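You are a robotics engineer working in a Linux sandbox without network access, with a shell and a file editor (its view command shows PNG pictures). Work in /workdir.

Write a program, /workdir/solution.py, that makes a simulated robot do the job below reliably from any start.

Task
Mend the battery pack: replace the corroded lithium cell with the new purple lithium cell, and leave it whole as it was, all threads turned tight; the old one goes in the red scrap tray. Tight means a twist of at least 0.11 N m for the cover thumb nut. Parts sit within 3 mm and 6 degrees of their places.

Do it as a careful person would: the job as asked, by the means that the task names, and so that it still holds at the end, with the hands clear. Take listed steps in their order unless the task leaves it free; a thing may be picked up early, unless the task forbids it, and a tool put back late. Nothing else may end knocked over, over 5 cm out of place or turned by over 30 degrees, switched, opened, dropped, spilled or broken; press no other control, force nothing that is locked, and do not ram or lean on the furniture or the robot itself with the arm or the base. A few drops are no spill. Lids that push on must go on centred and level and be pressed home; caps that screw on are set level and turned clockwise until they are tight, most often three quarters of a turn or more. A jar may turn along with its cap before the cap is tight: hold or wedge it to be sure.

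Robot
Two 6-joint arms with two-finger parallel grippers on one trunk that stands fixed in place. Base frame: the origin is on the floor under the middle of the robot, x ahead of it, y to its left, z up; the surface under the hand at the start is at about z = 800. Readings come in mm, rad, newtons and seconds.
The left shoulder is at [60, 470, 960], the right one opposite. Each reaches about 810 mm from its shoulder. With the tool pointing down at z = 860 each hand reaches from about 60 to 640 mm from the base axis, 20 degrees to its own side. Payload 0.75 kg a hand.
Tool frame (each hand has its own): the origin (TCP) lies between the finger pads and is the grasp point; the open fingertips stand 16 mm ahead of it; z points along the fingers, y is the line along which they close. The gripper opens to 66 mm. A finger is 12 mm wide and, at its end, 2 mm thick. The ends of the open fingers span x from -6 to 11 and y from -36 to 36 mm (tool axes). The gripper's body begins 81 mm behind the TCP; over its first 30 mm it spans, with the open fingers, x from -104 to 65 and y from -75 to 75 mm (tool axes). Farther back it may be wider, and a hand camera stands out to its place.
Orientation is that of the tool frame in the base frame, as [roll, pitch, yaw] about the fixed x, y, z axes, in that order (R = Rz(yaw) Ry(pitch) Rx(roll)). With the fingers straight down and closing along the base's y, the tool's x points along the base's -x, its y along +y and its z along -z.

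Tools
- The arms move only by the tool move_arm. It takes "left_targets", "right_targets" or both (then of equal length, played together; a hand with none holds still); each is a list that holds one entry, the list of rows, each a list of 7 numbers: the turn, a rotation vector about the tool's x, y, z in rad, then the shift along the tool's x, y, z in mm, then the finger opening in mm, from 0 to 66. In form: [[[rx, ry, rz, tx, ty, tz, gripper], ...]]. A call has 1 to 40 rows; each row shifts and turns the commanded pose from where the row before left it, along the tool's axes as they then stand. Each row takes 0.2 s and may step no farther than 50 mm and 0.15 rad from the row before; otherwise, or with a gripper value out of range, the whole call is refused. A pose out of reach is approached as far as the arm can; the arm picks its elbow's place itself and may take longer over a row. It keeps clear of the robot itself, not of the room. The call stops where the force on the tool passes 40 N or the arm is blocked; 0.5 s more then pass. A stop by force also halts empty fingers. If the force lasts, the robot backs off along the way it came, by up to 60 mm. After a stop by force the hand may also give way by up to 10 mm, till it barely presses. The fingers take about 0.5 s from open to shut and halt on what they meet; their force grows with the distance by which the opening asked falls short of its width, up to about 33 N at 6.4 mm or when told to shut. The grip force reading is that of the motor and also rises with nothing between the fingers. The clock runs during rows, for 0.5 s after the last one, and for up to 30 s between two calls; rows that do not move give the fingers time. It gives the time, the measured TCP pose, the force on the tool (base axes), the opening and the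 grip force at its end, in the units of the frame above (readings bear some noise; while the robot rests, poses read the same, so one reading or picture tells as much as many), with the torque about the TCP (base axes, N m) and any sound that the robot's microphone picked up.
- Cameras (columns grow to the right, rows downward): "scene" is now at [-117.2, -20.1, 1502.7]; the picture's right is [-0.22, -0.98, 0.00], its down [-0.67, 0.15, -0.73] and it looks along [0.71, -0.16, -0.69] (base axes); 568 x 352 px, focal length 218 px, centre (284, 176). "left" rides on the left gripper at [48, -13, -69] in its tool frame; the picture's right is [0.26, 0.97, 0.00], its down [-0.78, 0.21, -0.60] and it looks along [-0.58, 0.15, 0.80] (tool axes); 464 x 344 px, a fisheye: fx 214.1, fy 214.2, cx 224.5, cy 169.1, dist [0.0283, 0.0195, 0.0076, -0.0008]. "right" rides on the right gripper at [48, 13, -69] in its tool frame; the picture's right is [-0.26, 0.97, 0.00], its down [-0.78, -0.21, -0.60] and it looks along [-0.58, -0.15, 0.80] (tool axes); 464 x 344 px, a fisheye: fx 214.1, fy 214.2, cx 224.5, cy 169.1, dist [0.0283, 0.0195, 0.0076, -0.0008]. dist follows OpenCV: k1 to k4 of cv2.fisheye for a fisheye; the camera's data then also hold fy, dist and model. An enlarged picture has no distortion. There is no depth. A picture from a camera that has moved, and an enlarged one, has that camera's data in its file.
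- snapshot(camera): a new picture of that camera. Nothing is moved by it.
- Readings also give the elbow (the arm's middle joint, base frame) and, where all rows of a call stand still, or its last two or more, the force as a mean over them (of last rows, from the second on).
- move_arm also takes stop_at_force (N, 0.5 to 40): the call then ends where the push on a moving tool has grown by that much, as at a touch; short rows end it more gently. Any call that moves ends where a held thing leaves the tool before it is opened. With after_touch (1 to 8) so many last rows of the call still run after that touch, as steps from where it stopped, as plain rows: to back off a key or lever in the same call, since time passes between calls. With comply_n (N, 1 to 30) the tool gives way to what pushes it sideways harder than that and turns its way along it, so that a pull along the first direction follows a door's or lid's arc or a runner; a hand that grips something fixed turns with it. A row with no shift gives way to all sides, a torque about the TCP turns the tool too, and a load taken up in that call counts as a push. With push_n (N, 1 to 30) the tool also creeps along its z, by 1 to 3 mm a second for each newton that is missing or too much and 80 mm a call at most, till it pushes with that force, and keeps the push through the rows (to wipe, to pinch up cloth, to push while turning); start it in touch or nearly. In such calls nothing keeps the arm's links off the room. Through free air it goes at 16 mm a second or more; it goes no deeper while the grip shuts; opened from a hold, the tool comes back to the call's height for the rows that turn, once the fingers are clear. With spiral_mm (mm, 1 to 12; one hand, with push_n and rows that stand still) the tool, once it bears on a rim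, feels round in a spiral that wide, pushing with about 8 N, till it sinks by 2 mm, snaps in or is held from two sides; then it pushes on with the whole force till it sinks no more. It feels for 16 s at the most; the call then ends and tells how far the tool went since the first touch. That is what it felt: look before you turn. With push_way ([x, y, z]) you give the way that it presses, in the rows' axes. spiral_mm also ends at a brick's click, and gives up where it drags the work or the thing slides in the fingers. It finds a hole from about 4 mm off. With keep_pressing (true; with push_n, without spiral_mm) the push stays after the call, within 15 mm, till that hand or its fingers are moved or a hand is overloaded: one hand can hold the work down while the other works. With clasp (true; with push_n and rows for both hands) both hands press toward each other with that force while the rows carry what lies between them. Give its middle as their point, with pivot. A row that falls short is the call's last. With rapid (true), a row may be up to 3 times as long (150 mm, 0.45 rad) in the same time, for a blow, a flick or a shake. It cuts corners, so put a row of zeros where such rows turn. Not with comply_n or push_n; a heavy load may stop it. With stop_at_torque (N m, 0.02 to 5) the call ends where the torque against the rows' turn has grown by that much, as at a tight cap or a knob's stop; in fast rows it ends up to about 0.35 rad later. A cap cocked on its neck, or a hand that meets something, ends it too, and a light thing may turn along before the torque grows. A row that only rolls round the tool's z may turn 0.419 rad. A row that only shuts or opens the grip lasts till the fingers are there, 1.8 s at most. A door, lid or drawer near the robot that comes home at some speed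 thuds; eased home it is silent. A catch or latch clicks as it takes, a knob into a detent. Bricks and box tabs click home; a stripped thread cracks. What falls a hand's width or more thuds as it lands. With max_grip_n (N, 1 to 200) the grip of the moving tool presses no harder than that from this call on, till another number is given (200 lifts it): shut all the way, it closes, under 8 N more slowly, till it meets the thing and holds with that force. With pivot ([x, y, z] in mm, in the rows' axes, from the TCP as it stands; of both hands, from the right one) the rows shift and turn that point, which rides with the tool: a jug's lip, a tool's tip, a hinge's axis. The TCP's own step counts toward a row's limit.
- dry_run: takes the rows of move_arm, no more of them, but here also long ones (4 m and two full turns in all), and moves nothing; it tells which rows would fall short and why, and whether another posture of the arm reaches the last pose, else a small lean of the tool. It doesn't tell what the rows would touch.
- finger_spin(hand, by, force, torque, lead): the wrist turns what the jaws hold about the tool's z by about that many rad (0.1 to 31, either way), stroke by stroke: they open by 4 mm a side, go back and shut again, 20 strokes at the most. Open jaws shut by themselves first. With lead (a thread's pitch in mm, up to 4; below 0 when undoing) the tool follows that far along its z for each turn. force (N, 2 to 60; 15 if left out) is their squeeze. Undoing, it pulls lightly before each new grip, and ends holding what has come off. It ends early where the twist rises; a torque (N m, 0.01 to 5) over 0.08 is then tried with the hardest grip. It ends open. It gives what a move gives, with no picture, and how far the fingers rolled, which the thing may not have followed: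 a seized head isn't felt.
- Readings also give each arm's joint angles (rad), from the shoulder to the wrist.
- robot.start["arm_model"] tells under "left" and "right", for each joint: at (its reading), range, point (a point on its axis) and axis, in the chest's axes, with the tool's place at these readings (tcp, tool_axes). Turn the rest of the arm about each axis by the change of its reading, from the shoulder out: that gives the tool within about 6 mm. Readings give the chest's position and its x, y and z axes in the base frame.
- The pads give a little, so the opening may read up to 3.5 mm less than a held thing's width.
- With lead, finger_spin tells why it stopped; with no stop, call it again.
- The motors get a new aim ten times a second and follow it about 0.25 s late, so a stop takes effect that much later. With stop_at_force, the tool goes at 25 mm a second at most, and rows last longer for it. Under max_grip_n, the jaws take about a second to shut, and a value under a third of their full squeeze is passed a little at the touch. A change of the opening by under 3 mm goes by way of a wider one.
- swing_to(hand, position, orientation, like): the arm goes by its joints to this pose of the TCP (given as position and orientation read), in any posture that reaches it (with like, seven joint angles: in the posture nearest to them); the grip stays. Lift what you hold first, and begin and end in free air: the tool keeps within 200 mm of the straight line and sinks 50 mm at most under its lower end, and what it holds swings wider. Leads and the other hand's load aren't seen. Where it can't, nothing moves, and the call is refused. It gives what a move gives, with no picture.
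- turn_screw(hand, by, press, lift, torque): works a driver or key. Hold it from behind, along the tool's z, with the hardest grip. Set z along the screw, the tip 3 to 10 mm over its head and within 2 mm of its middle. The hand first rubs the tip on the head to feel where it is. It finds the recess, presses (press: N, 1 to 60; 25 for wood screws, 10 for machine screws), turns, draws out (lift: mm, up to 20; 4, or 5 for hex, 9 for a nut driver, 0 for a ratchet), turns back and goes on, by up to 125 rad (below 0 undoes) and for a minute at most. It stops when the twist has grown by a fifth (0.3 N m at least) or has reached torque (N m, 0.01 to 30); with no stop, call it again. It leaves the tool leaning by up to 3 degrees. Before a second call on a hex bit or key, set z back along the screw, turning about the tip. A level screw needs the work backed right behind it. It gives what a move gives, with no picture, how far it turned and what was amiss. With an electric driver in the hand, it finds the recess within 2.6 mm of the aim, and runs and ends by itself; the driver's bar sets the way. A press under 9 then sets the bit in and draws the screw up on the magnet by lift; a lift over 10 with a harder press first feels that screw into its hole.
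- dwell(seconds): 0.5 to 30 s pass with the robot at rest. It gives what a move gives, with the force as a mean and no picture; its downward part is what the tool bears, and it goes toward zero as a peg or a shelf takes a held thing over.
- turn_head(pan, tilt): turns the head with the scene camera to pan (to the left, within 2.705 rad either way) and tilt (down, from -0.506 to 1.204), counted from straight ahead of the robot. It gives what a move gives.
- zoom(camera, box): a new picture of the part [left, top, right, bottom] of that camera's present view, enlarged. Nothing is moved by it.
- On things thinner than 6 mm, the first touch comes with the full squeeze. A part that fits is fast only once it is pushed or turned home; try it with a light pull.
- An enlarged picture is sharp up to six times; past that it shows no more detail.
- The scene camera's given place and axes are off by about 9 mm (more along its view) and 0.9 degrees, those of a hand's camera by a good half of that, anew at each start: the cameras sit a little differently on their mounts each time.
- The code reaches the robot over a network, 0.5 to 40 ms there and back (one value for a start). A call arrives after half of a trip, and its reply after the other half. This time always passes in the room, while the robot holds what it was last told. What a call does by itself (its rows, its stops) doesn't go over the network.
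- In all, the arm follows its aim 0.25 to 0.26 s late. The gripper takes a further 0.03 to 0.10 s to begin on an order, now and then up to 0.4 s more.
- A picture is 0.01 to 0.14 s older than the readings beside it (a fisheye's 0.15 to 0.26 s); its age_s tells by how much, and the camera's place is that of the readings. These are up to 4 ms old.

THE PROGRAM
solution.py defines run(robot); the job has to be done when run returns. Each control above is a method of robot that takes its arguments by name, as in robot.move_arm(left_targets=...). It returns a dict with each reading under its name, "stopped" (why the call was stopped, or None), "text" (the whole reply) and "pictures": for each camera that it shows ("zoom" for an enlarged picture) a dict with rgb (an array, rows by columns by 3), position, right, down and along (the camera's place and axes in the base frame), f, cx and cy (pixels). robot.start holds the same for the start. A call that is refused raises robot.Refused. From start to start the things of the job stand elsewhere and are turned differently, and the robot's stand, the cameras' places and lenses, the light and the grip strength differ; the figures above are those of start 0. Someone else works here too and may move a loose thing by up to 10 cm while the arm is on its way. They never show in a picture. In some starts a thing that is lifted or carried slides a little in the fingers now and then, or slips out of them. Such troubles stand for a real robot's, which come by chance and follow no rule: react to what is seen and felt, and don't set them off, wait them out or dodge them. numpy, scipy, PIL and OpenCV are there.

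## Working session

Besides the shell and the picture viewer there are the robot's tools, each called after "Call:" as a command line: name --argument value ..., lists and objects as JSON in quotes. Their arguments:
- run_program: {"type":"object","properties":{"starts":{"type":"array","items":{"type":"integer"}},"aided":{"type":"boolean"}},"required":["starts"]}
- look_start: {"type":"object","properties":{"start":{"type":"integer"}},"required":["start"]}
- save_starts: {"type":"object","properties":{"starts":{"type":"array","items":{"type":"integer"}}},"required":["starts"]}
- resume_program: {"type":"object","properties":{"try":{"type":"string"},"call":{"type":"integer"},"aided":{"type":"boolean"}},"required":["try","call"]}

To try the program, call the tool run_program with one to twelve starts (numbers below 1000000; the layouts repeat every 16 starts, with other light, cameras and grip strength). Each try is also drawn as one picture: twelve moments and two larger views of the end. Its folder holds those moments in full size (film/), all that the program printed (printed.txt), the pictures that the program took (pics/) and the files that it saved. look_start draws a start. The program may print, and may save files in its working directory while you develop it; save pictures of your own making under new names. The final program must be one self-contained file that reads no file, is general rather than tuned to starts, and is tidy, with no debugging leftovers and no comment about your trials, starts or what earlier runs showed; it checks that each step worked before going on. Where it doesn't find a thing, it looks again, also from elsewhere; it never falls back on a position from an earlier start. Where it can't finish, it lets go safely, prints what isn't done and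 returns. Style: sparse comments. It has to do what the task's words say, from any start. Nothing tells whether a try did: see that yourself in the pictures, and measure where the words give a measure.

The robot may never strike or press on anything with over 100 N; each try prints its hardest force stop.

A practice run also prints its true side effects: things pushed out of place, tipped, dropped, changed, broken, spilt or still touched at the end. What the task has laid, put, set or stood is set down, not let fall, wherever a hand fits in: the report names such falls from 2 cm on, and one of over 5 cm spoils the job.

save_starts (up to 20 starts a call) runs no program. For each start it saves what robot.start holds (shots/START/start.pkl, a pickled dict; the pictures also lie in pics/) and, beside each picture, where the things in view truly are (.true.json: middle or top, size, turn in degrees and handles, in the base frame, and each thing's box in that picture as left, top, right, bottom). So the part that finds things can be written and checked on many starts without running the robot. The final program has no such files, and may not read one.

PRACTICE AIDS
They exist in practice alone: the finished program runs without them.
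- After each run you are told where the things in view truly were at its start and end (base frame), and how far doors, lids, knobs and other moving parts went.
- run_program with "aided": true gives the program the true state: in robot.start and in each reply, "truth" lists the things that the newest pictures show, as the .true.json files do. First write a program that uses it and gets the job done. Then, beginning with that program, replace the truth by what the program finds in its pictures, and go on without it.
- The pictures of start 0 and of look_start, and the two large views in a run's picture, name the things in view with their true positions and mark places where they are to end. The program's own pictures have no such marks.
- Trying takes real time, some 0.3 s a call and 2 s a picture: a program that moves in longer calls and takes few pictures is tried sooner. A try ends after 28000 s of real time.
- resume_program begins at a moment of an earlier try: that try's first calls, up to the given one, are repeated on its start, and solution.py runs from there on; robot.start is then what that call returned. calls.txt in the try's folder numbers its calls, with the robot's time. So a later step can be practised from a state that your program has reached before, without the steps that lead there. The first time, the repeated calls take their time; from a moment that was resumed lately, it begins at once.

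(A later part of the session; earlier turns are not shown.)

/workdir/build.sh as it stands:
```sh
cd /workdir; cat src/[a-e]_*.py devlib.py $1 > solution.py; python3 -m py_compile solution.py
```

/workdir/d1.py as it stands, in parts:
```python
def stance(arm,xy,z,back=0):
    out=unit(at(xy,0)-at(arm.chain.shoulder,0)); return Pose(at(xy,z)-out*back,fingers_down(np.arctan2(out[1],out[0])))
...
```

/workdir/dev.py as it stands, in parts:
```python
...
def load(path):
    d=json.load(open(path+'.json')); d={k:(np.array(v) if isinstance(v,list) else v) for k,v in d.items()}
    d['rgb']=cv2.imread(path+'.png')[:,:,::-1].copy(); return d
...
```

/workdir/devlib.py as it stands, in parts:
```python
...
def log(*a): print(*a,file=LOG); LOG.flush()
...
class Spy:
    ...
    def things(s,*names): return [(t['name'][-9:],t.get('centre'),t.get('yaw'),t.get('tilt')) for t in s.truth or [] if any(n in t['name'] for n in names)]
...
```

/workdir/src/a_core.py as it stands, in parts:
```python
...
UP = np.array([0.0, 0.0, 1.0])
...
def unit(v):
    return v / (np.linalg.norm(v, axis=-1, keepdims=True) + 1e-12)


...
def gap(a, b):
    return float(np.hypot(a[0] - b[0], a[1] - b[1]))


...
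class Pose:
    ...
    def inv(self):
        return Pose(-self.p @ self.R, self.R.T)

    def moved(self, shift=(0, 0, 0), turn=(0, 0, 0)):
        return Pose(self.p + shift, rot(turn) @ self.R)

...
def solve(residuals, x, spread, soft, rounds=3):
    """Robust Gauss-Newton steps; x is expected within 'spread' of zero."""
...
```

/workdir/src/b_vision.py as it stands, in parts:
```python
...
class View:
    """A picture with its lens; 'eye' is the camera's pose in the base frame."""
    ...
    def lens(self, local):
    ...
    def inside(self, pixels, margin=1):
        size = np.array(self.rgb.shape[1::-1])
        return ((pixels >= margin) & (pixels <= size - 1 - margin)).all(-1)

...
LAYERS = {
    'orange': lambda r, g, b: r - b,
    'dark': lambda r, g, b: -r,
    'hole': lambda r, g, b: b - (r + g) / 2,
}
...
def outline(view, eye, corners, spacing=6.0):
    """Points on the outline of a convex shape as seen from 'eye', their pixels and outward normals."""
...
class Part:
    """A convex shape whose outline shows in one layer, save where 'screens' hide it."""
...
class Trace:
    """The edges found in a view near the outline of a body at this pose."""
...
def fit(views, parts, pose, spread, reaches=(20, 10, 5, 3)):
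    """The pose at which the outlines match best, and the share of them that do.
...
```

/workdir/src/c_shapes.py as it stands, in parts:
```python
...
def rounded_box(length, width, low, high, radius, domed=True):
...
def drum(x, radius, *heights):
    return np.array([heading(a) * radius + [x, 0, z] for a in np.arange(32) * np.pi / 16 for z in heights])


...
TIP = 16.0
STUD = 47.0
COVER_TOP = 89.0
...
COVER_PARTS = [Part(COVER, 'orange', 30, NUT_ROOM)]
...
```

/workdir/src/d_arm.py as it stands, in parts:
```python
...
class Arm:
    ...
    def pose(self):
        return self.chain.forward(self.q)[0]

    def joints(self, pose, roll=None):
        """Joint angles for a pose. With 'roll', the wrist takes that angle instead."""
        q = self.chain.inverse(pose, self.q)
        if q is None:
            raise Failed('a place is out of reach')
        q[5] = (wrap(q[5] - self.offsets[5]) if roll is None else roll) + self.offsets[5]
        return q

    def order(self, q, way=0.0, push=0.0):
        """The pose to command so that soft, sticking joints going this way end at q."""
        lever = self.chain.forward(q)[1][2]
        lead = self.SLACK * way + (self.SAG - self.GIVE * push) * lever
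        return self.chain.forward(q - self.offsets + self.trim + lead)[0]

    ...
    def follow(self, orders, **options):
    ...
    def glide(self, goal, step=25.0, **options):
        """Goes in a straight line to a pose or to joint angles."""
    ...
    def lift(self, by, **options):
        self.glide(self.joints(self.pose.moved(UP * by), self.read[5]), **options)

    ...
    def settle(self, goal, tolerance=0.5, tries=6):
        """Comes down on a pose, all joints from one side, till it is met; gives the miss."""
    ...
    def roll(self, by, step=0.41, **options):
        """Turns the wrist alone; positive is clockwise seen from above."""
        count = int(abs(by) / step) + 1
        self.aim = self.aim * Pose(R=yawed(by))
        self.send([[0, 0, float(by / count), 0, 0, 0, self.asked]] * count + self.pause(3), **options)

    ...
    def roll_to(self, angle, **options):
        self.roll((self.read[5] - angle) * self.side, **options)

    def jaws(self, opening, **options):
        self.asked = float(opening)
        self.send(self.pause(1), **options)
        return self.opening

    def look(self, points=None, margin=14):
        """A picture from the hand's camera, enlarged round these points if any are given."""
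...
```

View /workdir/pics/a.png

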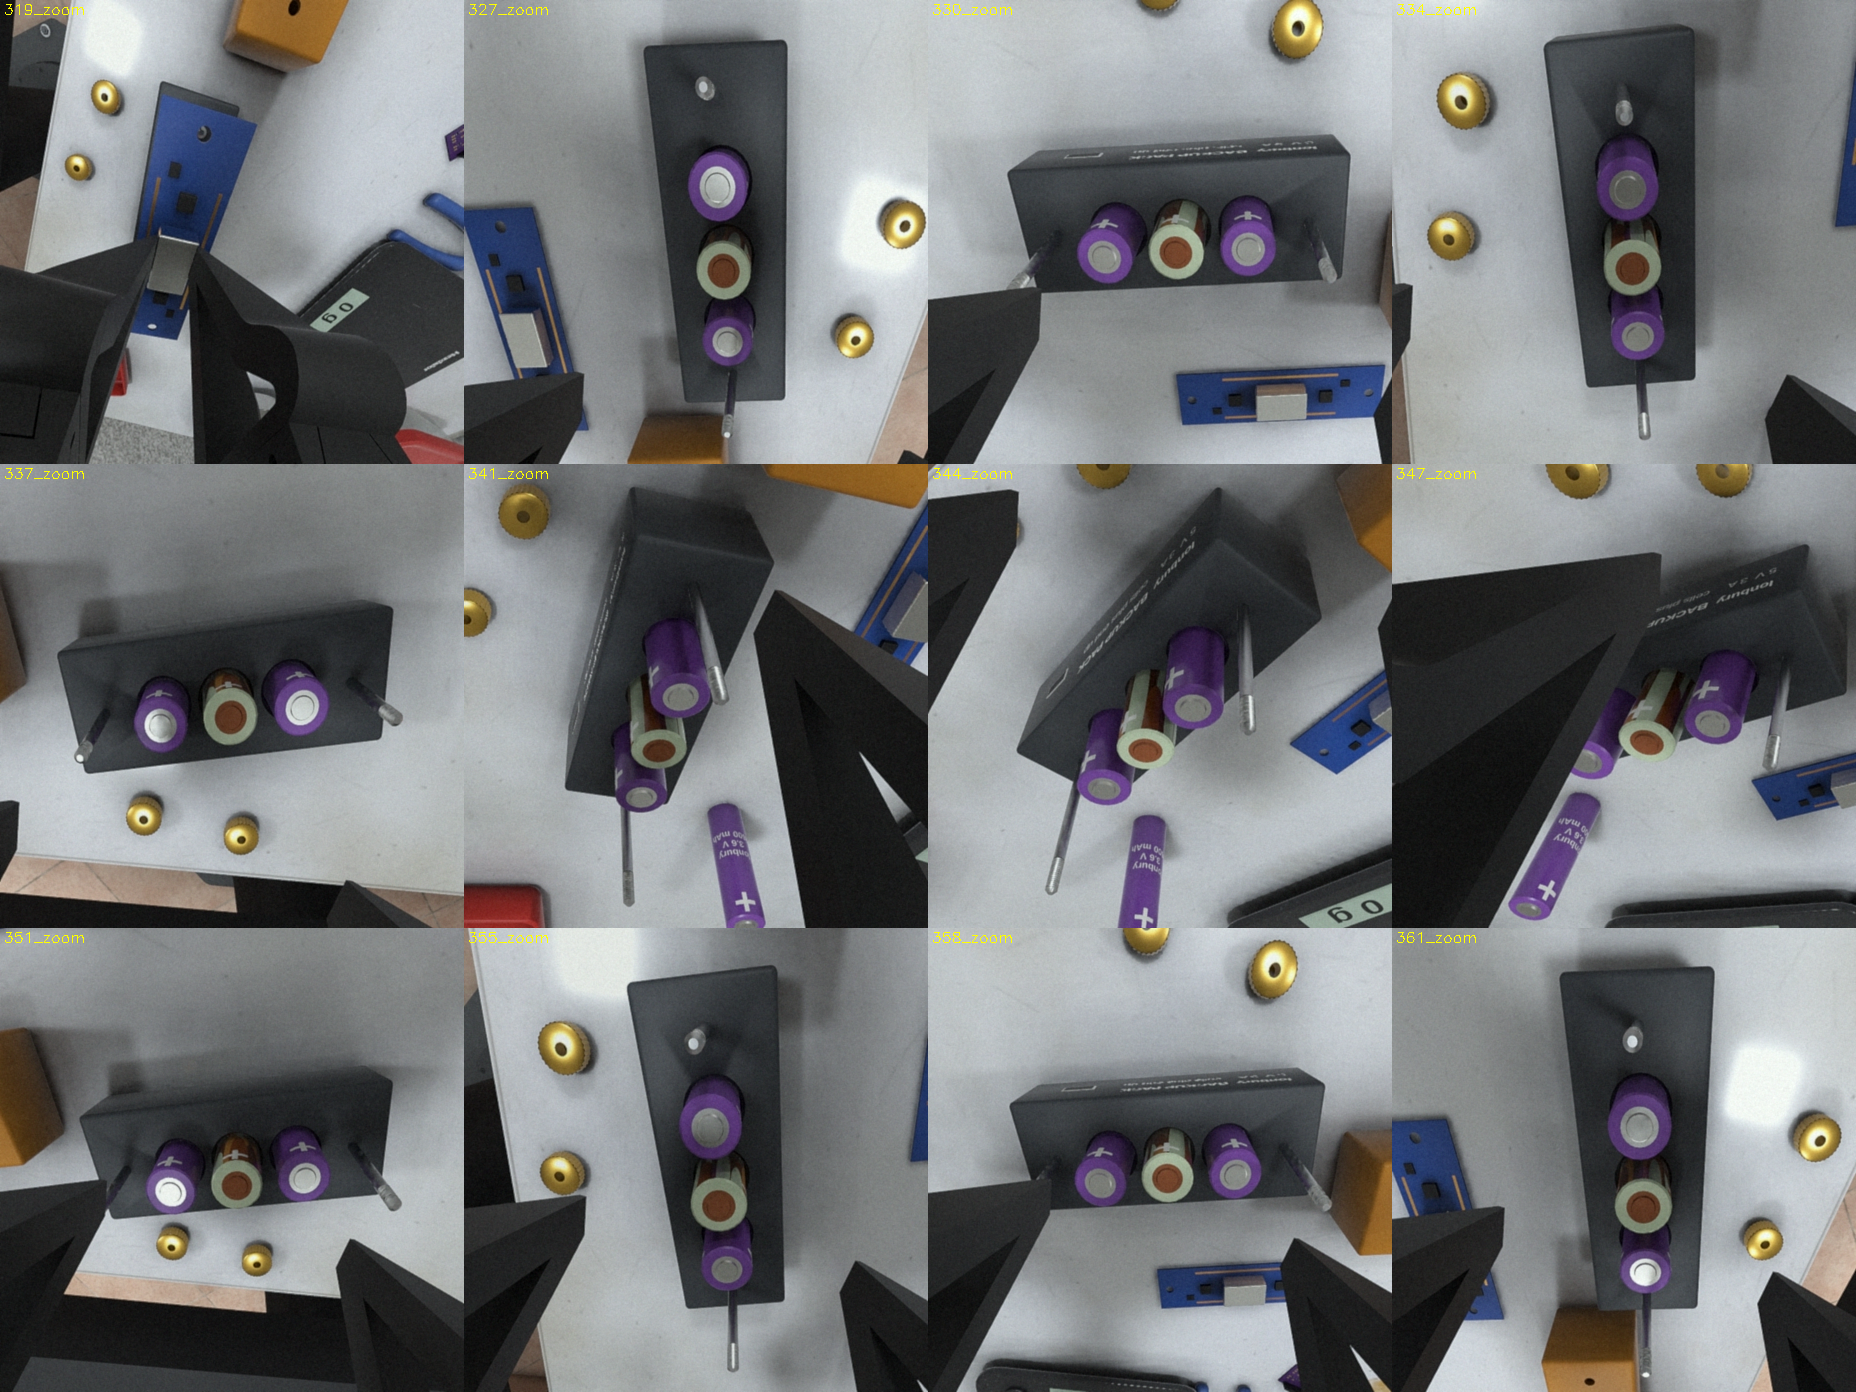

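```bash
cd /workdir && cat > gfit.py <<'EOF'
import pickle,glob
exec(''.join(open(f).read() for f in sorted(glob.glob('src/[a-e]_*.py'))))
np.set_printoptions(precision=2, suppress=True, linewidth=200)
LAYERS.update(blue=lambda r,g,b:b-r, purple=lambda r,g,b:(r+b)/2-g, unblue=lambda r,g,b:r-b, light=lambda r,g,b:g)
def mk(d):
    v=View.__new__(View); v.__dict__.update(d); v.eye=Pose(*d['eye']); v.tool=Pose(*d['tool']); v.layers={}; return v
def hulldist(view,eye,C,f):
    px=view.lens((C-eye.p)@eye.R); H=px[cv2.convexHull(px.astype(np.float32),returnPoints=False).ravel()]
    e=np.roll(H,-1,0)-H; k=np.linalg.norm(e,axis=1)>1e-4; H=H[k]; e=unit(e[k]); n=np.c_[e[:,1],-e[:,0]]
    return ((f[:,None]-H[None])*n[None]).sum(2).max(1)
def geofit(views,pose,model,G,S,reaches=(8,5,3,2,2),out='pics/a.png',show=None):
    keys=list(G); nv=len(views); SP=np.r_[[S[k] for k in keys],3,3,.2,.03,np.tile([.2,.2,.2,.0007,.0007,.0007],nv)]; x=np.zeros(len(SP)); n=len(keys)
    def un(x): return {k:G[k]+x[i] for i,k in enumerate(keys)},pose.moved(x[n:n+3],UP*x[n+3])
    def eye(x,i): e=x[n+4+6*i:][:6]; return views[i].eye.moved(e[:3],e[3:])
    cache={}
    def res(x,split=False):
        g,p=un(x); key=x[:n].tobytes()
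        if key not in cache: cache[key]=model(g)
        parts=cache[key]; R={k:[] for k in parts}
        for i,v in enumerate(views):
            kk=(i,x[:n+4].tobytes(),x[n+4+6*i:][:6].tobytes())
            if kk not in memo: memo[kk]={k:hulldist(v,p.inv()*eye(x,i),P.corners,F[i][k]) for k,P in parts.items()}
            for k in parts: R[k].append(memo[kk][k])
        R={k:np.concatenate(r) for k,r in R.items()}
        return R if split else np.concatenate(list(R.values()))
    for reach in reaches:
        g,p=un(x); F=[]; memo={}
        for i,v in enumerate(views):
            e0=v.eye; v.eye=eye(x,i); F.append({k:Trace(v,[P],p,reach).found for k,P in model(g).items()}); v.eye=e0
        x=solve(res,x,SP,reach/4,2)
    g,p=un(x); print({k:round(float(a),2) for k,a in g.items()},p.p,np.degrees(p.yaw)); print({k:(len(r),round(float(np.median(np.abs(r))),2)) for k,r in res(x,True).items() if len(r)})
    ims=[]
    for i in show or range(nv):
        v=views[i]; im=cv2.resize(v.rgb.astype(np.uint8),None,fx=1.5,fy=1.5)
        for k,P in model(g).items():
            for q in outline(v,p.inv()*eye(x,i),P.corners,3)[1]: cv2.circle(im,tuple(np.round(q*1.5+.25).astype(int)),0,(0,255,255),-1)
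            for q in F[i][k]: cv2.circle(im,tuple(np.round(q*1.5+.25).astype(int)),1,(255,0,0),-1)
        ims.append(im)
    cv2.imwrite(out,np.hstack(ims)[:,:,::-1]); return g,p
def slab(L,W,z0,z1): return np.array([[x*L/2,y*W/2,z] for x in(1,-1) for y in(1,-1) for z in(z0,z1)])
if __name__=='__main__':
    V,pack,_,held=pickle.load(open('runs/016_start12/inside.pkl','rb')); V=[mk(d) for d in V]; pack=Pose(*pack)
    def m1(g):
        cells=[drum(g[k],g['cr'],42,g['ct']) for k in('c1','c2','c3')]; studs=[drum(s*47,3,42,99) for s in(1,-1)]
        return dict(base=Part(rounded_box(g['L'],g['W'],g['z0'],g['z1'],g['r']),'dark',15,cells+studs),
          c1=Part(cells[0],'purple',15,cells[1:]+studs,lambda p:p[:,2]>50,spacing=3),c3=Part(cells[2],'purple',15,cells[:2]+studs,lambda p:p[:,2]>50,spacing=3),
          t2=Part(drum(g['c2'],g['br'],g['bt']),'orange',15,studs,spacing=3),
          **{'s%d'%s:Part(np.vstack([drum(s*g['sx'],g['sr'],60,g['sz']),drum(s*g['sx'],g['tr'],g['tz'])]),'light',25,keep=lambda p:p[:,2]>92,spacing=2,reach=3) for s in(1,-1)})
    G=dict(L=122,W=46,z0=1.5,z1=42,r=1.5,c1=24,c2=0,c3=-24,cr=9,ct=70,br=5,bt=70,sx=47,sr=2,sz=96,tr=1,tz=98)
    geofit(V,pack,m1,G,{k:1. for k in G},show=[1,3,5])
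    V,pack,_=pickle.load(open('runs/015_start12/inside.pkl','rb')); V=[mk(d) for d in V]; pack=Pose(*pack)
    def m2(g):
        studs=[drum(s*47,3,76,99) for s in(1,-1)]; can=slab(g['cL'],g['cW'],g['z1'],g['cz'])
        return dict(base=Part(rounded_box(122,46,1.5,42,1.5),'dark',15,[slab(110,34,42,76)]+studs),board=Part(slab(g['L'],g['W'],g['z0'],g['z1']),'blue',25,studs+[can]),
           can=Part(slab(g['cL'],g['cW'],g['cz'],g['cz']),'light',25,spacing=3))
    G=dict(L=108,W=32,z0=73,z1=74.6,cL=26,cW=16,cz=85)
    geofit(V,pack,m2,G,{k:2. for k in G},show=[1,3,5],out='pics/b.png')
    cv2.imwrite('pics/a.png',np.vstack([cv2.imread('pics/a.png'),cv2.imread('pics/b.png')]))
EOF
python3 gfit.py
```

```text
{'L': 121.38, 'W': 45.56, 'z0': 4.36, 'z1': 42.56, 'r': 1.64, 'c1': 24.16, 'c2': 0.24, 'c3': -23.88, 'cr': 9.1, 'ct': 69.98, 'br': 5.34, 'bt': 70.43, 'sx': 47.14, 'sr': 1.28, 'sz': 95.62, 'tr': 1.2, 'tz': 98.43} [308.74 156.88 799.44] -78.43925546650685
{'base': (1249, 0.14), 'c1': (376, 0.17), 'c3': (384, 0.38), 't2': (350, 0.42), 's1': (63, 1.72), 's-1': (113, 1.41)}
{'L': 109.21, 'W': 32.44, 'z0': 71.8, 'z1': 72.12, 'cL': 26.14, 'cW': 16.1, 'cz': 83.34} [308.86 155.63 798.86] -78.19917297579609
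{'base': (763, 0.83), 'board': (1358, 0.19), 'can': (850, 0.3)}
```

View /workdir/pics/a.png

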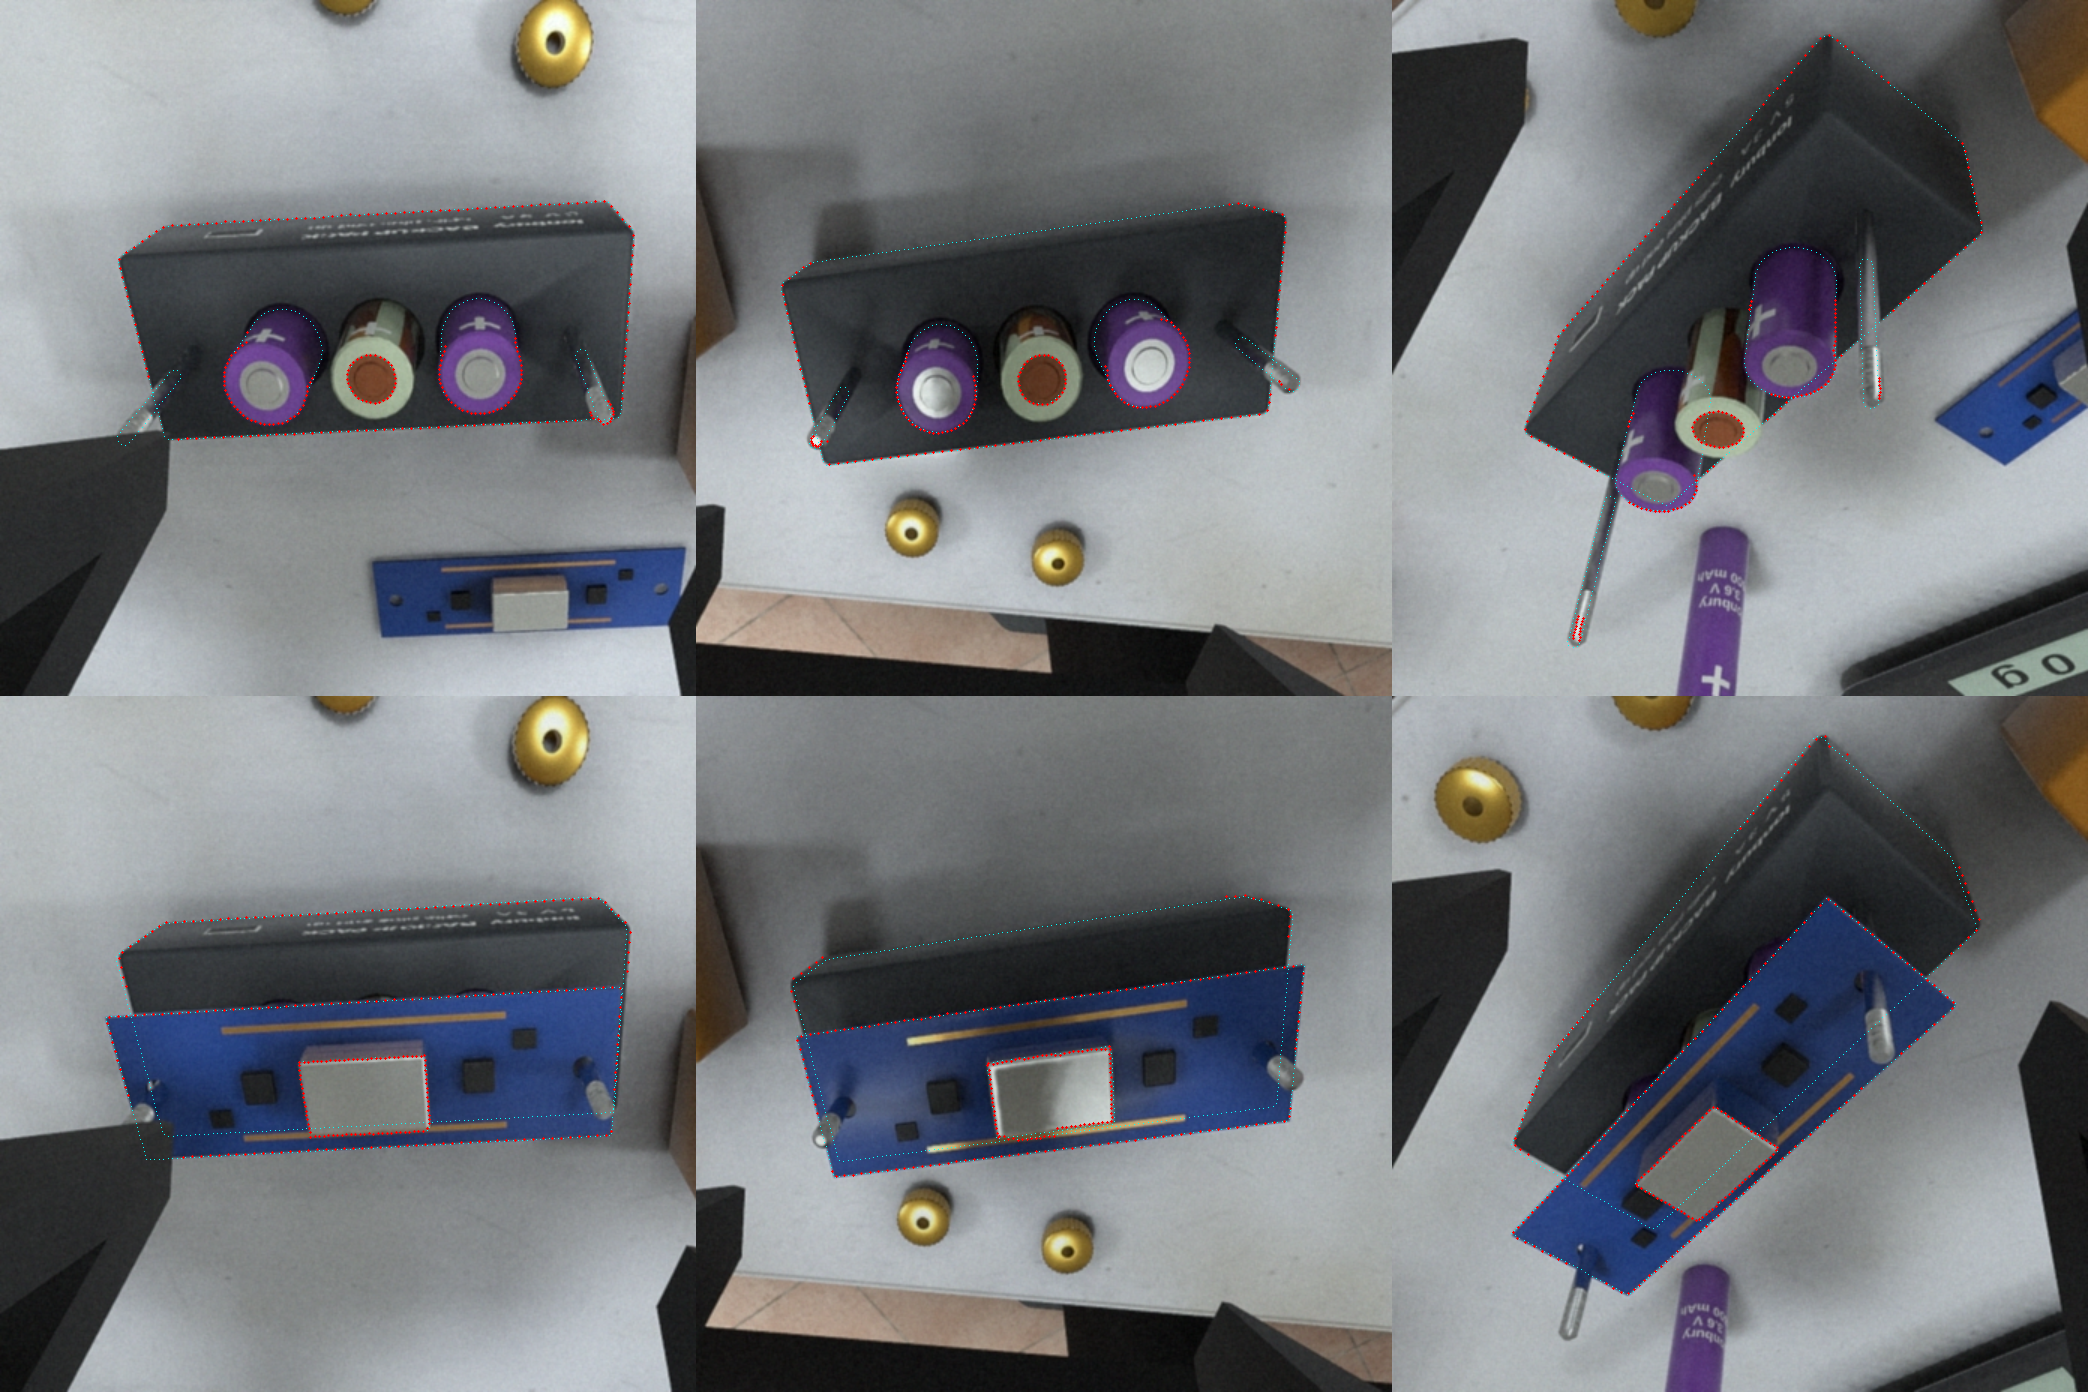

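```bash
cd /workdir && python3 - <<'EOF'
s=open('d1.py').read()
s=s[:s.index("    spots=[")]+'''
    arm.asked=28.; side=1 if gap(pack([47,0,0]),arm.chain.shoulder)<gap(pack([-47,0,0]),arm.chain.shoulder) else -1
    nut=lambda: pack([side*STUD,0,COVER_TOP+TIP+2.5])
    q=arm.joints(stance(arm,nut(),nut()[2]+25),arm.read[5]); arm.glide(q); arm.roll_to(0)
    v=arm.look(pack(drum(side*STUD,30,COVER_TOP,100))); pack,share=fit([v],COVER_PARTS,pack,[5,5,.05,.0005,.0005,.1],(20,10,5,3))
    arm.settle(arm.joints(stance(arm,nut(),nut()[2]),0)); arm.follow([arm.order(arm.q)]); arm.jaws(0)
    def steps(tag,by,n,every=4):
        out=[]; q0=arm.read[5]
        for k in range(n):
            arm.roll(by); out.append('%.2f/%.0f'%(arm.torque[2],(arm.read[5]-q0)*-arm.side*1000-by*(k+1)*1000))
            if k%every==every-1:
                robot.snapshot(camera=arm.hand); out.append(str([t[2] for t in robot.things('cover')]))
        log(tag,robot.t,' '.join(out),arm.opening,arm.pose.p,arm.force)
    robot.snapshot(camera=arm.hand); log(robot.things('cover'))
    steps('loosen',-0.03,12)
    steps('loosen',-0.3,4)
    steps('tighten free',0.1,20)
    steps('loosen',-0.3,4)
    arm.follow([arm.order(arm.q,0,14)]); log('pressed',arm.pose.p,arm.force)
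    steps('tighten pressed',0.08,32)
    steps('loosen pressed',-0.02,16)
    arm.follow([arm.order(arm.q)]); arm.jaws(28); arm.lift(30)
'''
open('d3.py','w').write(s)
EOF
sh build.sh d3.py
```

```text
(no output)
```

Call:
run_program --starts '[12,10]' --aided true

```text
start 12: the program ran to its end; ended at 150 s after 145 calls; force stops 0; side effects: none; picture: runs/017_start12/film.png
truly, at the start (base frame, mm): battery case middle [322.0, 161.0, 849.0], turned -95.0 degrees; purple lithium cell middle [413.0, 71.0, 832.0], turned 27.0 degrees; orange battery cover middle [322.0, 161.0, 865.0], turned -95.0 degrees; cover thumb nut middle [326.0, 208.0, 894.0], turned -95.0 degrees; cover thumb nut middle [318.0, 114.0, 894.0], turned -95.0 degrees; red scrap tray top [319.0, -94.0, 804.0], turned 25.0 degrees; red scrap tray middle [319.0, -94.0, 812.0], turned 25.0 degrees; purple spare board middle [495.0, 295.0, 804.0], turned -113.0 degrees; silver rechargeable cell middle [540.0, 330.0, 807.0], turned 169.0 degrees; blue rechargeable cell middle [570.0, 330.0, 807.0], turned 174.0 degrees; parts scale tare button middle [524.0, 75.0, 819.0], slid to -0.0 (shut 0.0, open 2.0); pliers middle [581.0, 229.0, 807.0], turned 2.0 degrees; green rechargeable cell middle [600.0, 330.0, 807.0], turned 180.0 degrees; circuit board with a cold joint middle [550.0, 470.0, 806.0], turned -84.0 degrees; flux pen middle [604.0, 387.0, 807.0], turned -97.0 degrees; steel parts dish middle [570.0, -100.0, 821.0], turned -90.0 degrees
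truly, at the end (base frame, mm): battery case middle [311.0, 166.0, 849.0], turned -108.0 degrees; purple lithium cell middle [413.0, 71.0, 832.0], turned 27.0 degrees; orange battery cover middle [311.0, 166.0, 865.0], turned -108.0 degrees; cover thumb nut middle [326.0, 210.0, 894.0], turned 161.0 degrees; cover thumb nut middle [297.0, 121.0, 894.0], turned -108.0 degrees; red scrap tray top [319.0, -94.0, 804.0], turned 25.0 degrees; purple spare board middle [495.0, 295.0, 804.0], turned -113.0 degrees; parts scale tare button middle [524.0, 75.0, 819.0], slid to -0.0 (shut 0.0, open 2.0); pliers middle [581.0, 229.0, 807.0], turned 2.0 degrees; parts scale middle [610.0, 130.0, 809.0], turned -90.0 degrees; red scrap tray middle [319.0, -94.0, 812.0], turned 25.0 degrees; flux pen middle [604.0, 387.0, 807.0], turned -97.0 degrees; circuit board with a cold joint middle [550.0, 470.0, 806.0], turned -84.0 degrees; steel parts dish middle [570.0, -100.0, 821.0], turned -90.0 degrees; cell charger middle [705.0, 330.0, 814.0], turned -90.0 degrees
truly, parts that move: parts scale tare button slides from 0 (shut) to 2 (open) mm: -0 at the start, -0 to -0 on the way, -0 at the end

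start 10: the program ran to its end; ended at 157 s after 147 calls; force stops 0; side effects: none; picture: runs/017_start10/film.png
truly, at the start (base frame, mm): battery case middle [444.0, -121.0, 849.0], turned -89.0 degrees; purple lithium cell middle [325.0, -87.0, 832.0], turned -143.0 degrees; orange battery cover middle [444.0, -121.0, 865.0], turned -89.0 degrees; cover thumb nut middle [443.0, -74.0, 894.0], turned -89.0 degrees; red scrap tray top [293.0, -205.0, 804.0], turned 88.0 degrees; red scrap tray middle [293.0, -205.0, 812.0], turned 88.0 degrees; parts scale tare button middle [524.0, -25.0, 819.0], slid to -0.0 (shut 0.0, open 2.0); purple spare board middle [495.0, 195.0, 804.0], turned -113.0 degrees; steel parts dish middle [570.0, -200.0, 821.0], turned -90.0 degrees; pliers middle [581.0, 129.0, 807.0], turned 2.0 degrees; silver rechargeable cell middle [540.0, 230.0, 807.0], turned 169.0 degrees; parts scale middle [610.0, 30.0, 809.0], turned -90.0 degrees; blue rechargeable cell middle [570.0, 230.0, 807.0], turned 174.0 degrees; green rechargeable cell middle [600.0, 230.0, 807.0], turned 180.0 degrees
truly, at the end (base frame, mm): battery case middle [424.0, -125.0, 849.0], turned -64.0 degrees; purple lithium cell middle [325.0, -87.0, 832.0], turned -143.0 degrees; orange battery cover middle [424.0, -125.0, 865.0], turned -64.0 degrees; cover thumb nut middle [403.0, -83.0, 894.0], turned -64.0 degrees; cover thumb nut middle [445.0, -167.0, 894.0], turned -160.0 degrees; red scrap tray top [293.0, -205.0, 804.0], turned 88.0 degrees; steel parts dish middle [570.0, -200.0, 821.0], turned -90.0 degrees; red scrap tray middle [293.0, -205.0, 812.0], turned 88.0 degrees; parts scale tare button middle [524.0, -25.0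, 819.0], slid to -0.0 (shut 0.0, open 2.0); parts scale middle [610.0, 30.0, 809.0], turned -90.0 degrees; sponge middle [740.0, -240.0, 816.0]; pliers middle [581.0, 129.0, 807.0], turned 2.0 degrees; lid middle [810.0, -110.0, 859.0], turned 0.0 degrees; clear spares box middle [810.0, -110.0, 830.0], turned 0.0 degrees; circuit board with a cold joint middle [550.0, 370.0, 806.0], turned -84.0 degrees; purple spare board middle [495.0, 195.0, 804.0], turned -113.0 degrees
truly, parts that move: parts scale tare button slides from 0 (shut) to 2 (open) mm: -0 at the start, -0 to -0 on the way, -0 at the end
```

```bash
cd /workdir && for d in runs/017*; do cat $d/log.txt | sed 's/\.0\([],]\)/\1/g'; done
```

```text
cal 24.8 1.0796332359313965 [ 436.42 -109.06  799.89] yaw -87.06 tilt 0.00 0.7730547550432276 [-0.28 -0.39  0.42  5.05 -0.58 -1.42] [ 0.24 -0.65 -0.21] [444, -121, 849] -89.0
[('ery cover', [444, -121, 865], -88, 0), ('thumb nut', [446, -168, 894], -88, 0)]
loosen 50.7 -0.08/13 -0.11/8 -0.04/8 -0.02/7 [-88, -82] -0.02/7 -0.06/3 0.02/5 -0.02/1 [-88, -75] -0.02/3 0.00/4 0.00/4 -0.05/1 [-88, -68] 16.7 [ 438.93 -157.41  906.97] [-2.2 -0.1  0.4]
loosen 56.1 -0.06/6 -0.04/-1 0.02/3 -0.05/6 [-88, 1] 16.7 [ 439.74 -157.51  907.15] [3.7 2.  0.7]
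tighten free 83.3 0.00/-9 0.04/-17 0.04/-15 0.02/-13 [-88, -88, -19] 0.00/-10 0.03/-9 0.04/-12 0.03/-13 [-88, -88, -42] 0.05/-16 0.02/-15 0.03/-17 -0.02/-15 [-88, -64] 0.01/-16 0.02/-15 0.01/-17 0.07/-14 [-88, -87] 0.10/-19 0.08/-20 0.03/-16 0.10/-20 [-89, -89, -101] 15.6 [ 437.   -156.42  907.2 ] [-0.7 -1.3 -0.3]
loosen 88.7 -0.05/17 -0.07/24 -0.06/15 -0.06/22 [-64, -33] 15.6 [ 437.89 -156.43  907.26] [0.9 1.3 0.6]
pressed [ 438.1  -156.73  907.15] [ 1.5  0.3 21.7]
tighten pressed 132.9 -0.02/-2 0.00/-2 0.07/-3 0.01/1 [-64, -49] -0.01/4 -0.01/-3 0.02/-3 -0.03/-9 [-64, -65] 0.06/-8 0.04/-8 0.04/-6 0.01/-2 [-64, -64, -82] 0.02/-5 -0.01/-5 0.08/-13 0.03/-11 [-64, -64, -100] 0.08/-12 0.12/-12 0.28/-28 0.24/-25 [-64, -64, -117] 0.19/-22 0.19/-21 0.10/-17 0.13/-21 [-64, -64, -135] 0.21/-20 0.11/-19 0.15/-22 0.17/-22 [-65, -65, -153] 0.16/-22 0.13/-25 0.21/-29 0.19/-28 [-65, -65, -170] 15.6 [ 436.78 -153.65  904.55] [ 2.5  2.9 19.2]
loosen pressed 154.6 -0.01/22 -0.16/38 -0.19/45 -0.21/48 [-65, -65, -170] -0.17/49 -0.26/53 -0.22/49 -0.28/57 [-64, -64, -168] -0.20/48 -0.24/49 -0.18/51 -0.26/55 [-64, -64, -164] -0.23/48 -0.24/53 -0.23/45 -0.17/45 [-63, -63, -160] 15.6 [ 436.92 -154.72  904.69] [-1.  0. 17.]
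cal 23.8 0.9144797325134277 [313.45 156.44 800.23] yaw -95.59 tilt 0.00 0.8220904373610082 [-0.15 -0.38  0.42  2.37  1.   -0.12] [ 4.13  2.42 -7.77] [322, 161, 849] -95.0
[('ery cover', [322, 161, 866], -95, 0), ('thumb nut', [326, 208, 895], -95, 0), ('thumb nut', [318, 114, 895], -95, 0)]
loosen 47.1 -0.06/16 -0.02/4 -0.07/16 -0.07/13 [-95, -89, -95] -0.09/18 -0.06/15 0.00/-1 -0.06/15 [-95, -83, -95] -0.09/11 -0.05/14 -0.07/8 -0.05/15 [-95, -76, -95] 16.7 [317.33 203.36 906.97] [-1.5  0.6  0. ]
loosen 52.4 -0.06/-8 -0.07/-1 -0.05/-3 -0.06/-6 [-95, -7, -95] 16.7 [317.33 203.07 907.17] [-1.6  0.5 -0.3]
tighten free 78.7 -0.01/-8 0.06/-13 0.04/-11 0.02/-8 [-96, -29, -96] 0.01/-6 0.03/-10 0.01/-11 0.00/-7 [-96, -52, -96] -0.02/-6 0.06/-19 -0.01/-13 0.02/-8 [-96, -75, -96] 0.03/-12 0.03/-9 -0.01/-11 0.03/-15 [-96, -97, -96] 0.04/-11 0.07/-17 0.07/-17 0.08/-13 [-100, -120, -100] 16.7 [319.33 204.52 907.46] [0.7 0.1 0.4]
loosen 83.9 -0.03/19 -0.08/22 -0.09/16 -0.08/18 [-98, -69, -98] 15.7 [318.03 203.84 907.48] [ 0.4 -1.  -0.5]
pressed [317.22 204.31 906.81] [-2.3  3.7 19.9]
tighten pressed 126.7 0.00/-0 0.01/-2 0.03/3 0.01/1 [-98, -88, -98] 0.06/-2 0.04/1 0.14/-9 0.09/-6 [-98, -106, -98] 0.16/-8 0.15/-10 0.14/-15 0.12/-13 [-98, -123, -98] 0.23/-20 0.26/-29 0.26/-25 0.32/-27 [-98, -138, -98] 0.32/-29 0.36/-37 0.36/-42 0.30/-30 [-99, -150, -99] 0.12/-13 0.11/-11 0.18/-11 0.19/-19 [-100, -167, -100] 0.22/-19 0.25/-22 0.22/-23 0.25/-27 [-103, 175, -103] 0.20/-21 0.21/-25 0.21/-27 0.28/-23 [-108, 157, -108] 16.2 [318.92 206.76 904.83] [ 0.   1.7 19. ]
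loosen pressed 147.7 0.10/22 -0.09/38 -0.13/46 -0.20/52 [-108, 157, -108] -0.10/41 -0.18/50 -0.19/46 -0.16/41 [-108, 157, -108] -0.16/45 -0.14/48 -0.12/37 -0.17/50 [-108, 158, -108] -0.25/53 -0.15/39 -0.21/52 -0.17/42 [-108, 161, -108] 15.7 [317.5  205.25 904.61] [ 0.8  1.1 18.6]
```

```bash
cd /workdir && ls -la && ls src runs && wc -l src/*.py && cat build.sh devlib.py
```

```text
total 58492
drwxr-xr-x  8 agent agent     4096 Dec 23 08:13 .
drwxr-xr-x 22 root  root      4096 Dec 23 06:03 ..
drwxr-xr-x  2 agent agent     4096 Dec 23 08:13 __pycache__
-rw-r--r--  1 agent agent     3354 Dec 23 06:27 ba0.py
-rw-r--r--  1 agent agent     5031 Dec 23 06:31 base.py
-rw-r--r--  1 agent agent       94 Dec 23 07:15 build.sh
-rw-r--r--  1 agent agent     3809 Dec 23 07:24 d1.py
-rw-r--r--  1 agent agent     1872 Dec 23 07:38 d2.py
-rw-r--r--  1 agent agent     2634 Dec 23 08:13 d3.py
-rw-r--r--  1 agent agent     1244 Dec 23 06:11 dev.py
-rw-r--r--  1 agent agent     1431 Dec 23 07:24 devlib.py
-rw-r--r--  1 agent agent 14933726 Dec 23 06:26 fit0.pkl
-rw-r--r--  1 agent agent     4012 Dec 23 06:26 fit0.py
-rw-r--r--  1 agent agent 14933834 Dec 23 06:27 fit12.pkl
-rw-r--r--  1 agent agent 14933824 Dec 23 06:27 fit14.pkl
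-rw-r--r--  1 agent agent 14933845 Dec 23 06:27 fit4.pkl
-rw-r--r--  1 agent agent     5455 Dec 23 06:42 geo.py
-rw-r--r--  1 agent agent     2390 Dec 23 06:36 geo2.py
-rw-r--r--  1 agent agent     4307 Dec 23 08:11 gfit.py
-rw-r--r--  1 agent agent      552 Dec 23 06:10 mm.py
-rw-r--r--  1 agent agent      418 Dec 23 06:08 mont.py
-rw-r--r--  1 agent agent     4684 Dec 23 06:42 old_vision.py
drwxr-xr-x  2 agent agent     4096 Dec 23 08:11 pics
drwxr-xr-x 29 agent agent     4096 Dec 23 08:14 runs
drwxr-xr-x 18 agent agent     4096 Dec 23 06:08 shots
-rw-r--r--  1 agent agent    27488 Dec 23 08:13 solution.py
drwxr-xr-x  2 agent agent     4096 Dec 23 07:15 src
drwxr-xr-x  3 agent agent     4096 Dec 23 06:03 start0
-rw-r--r--  1 agent agent      317 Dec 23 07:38 t.py
-rw-r--r--  1 agent agent      569 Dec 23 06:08 tab.py
-rw-r--r--  1 agent agent      810 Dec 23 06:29 tab2.py
-rw-r--r--  1 agent agent      818 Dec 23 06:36 x0.pkl
-rw-r--r--  1 agent agent     1397 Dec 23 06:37 x1.pkl
runs:
002_start0
003_start0
004_start0
005_start0
006_start0
006_start12
006_start14
006_start4
007_start0
007_start10
007_start12
007_start9
008_start0
008_start1
008_start2
009_start1
009_start2
010_start1
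011_start1
012_start1
013_start1
014_start10
014_start12
015_start12
016_start12
017_start10
017_start12

src:
a_core.py
b_vision.py
c_shapes.py
d_arm.py
e_find.py
  123 src/a_core.py
  183 src/b_vision.py
   38 src/c_shapes.py
  197 src/d_arm.py
   18 src/e_find.py
  559 total
cd /workdir; cat src/[a-e]_*.py devlib.py $1 > solution.py; python3 -m py_compile solution.py

# ---- dev
import pickle, time
np.set_printoptions(precision=2, suppress=True, linewidth=200)
LOG=open('log.txt','w')
def log(*a): print(*a,file=LOG); LOG.flush()
def sketch(view,name,bodies,traces=()):
    im=view.rgb.astype(np.uint8).copy()
    for corners in bodies:
        for p in outline(view,view.eye,corners)[1]: cv2.circle(im,tuple(np.round(np.clip(p,-999,999)).astype(int)),0,(0,255,255),-1)
    for t in traces:
        for p in t.found: cv2.circle(im,tuple(np.round(p).astype(int)),0,(255,0,255),-1)
    cv2.imwrite(name+'.png',im[:,:,::-1])
class Spy:
    def __init__(s,r): s._r=r; s.truth=r.start.get('truth'); s.last=r.start; s.t=0
    def __getattr__(s,n):
        f=getattr(s._r,n)
        if not callable(f) or n=='Refused': return f
        def g(**k):
            r=f(**k); s.truth=r.get('truth') or s.truth; s.last=r; s.t=r.get('t',s.t)
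            if 'pictures' not in r or not r['pictures']:
                ex=[l for l in r['text'].split('\n') if not l.startswith(('left_','right_','t:','chest','head')) and l.strip() and 'joints allow' not in l]
                if ex or r['stopped']: log('      NOTE',s.t,n,r['stopped'],ex)
            return r
        return g
    def things(s,*names): return [(t['name'][-9:],t.get('centre'),t.get('yaw'),t.get('tilt')) for t in s.truth or [] if any(n in t['name'] for n in names)]
def P(p): return '%s yaw %.2f tilt %.2f'%(p.p,np.degrees(p.yaw),np.degrees(p.tilt))
```

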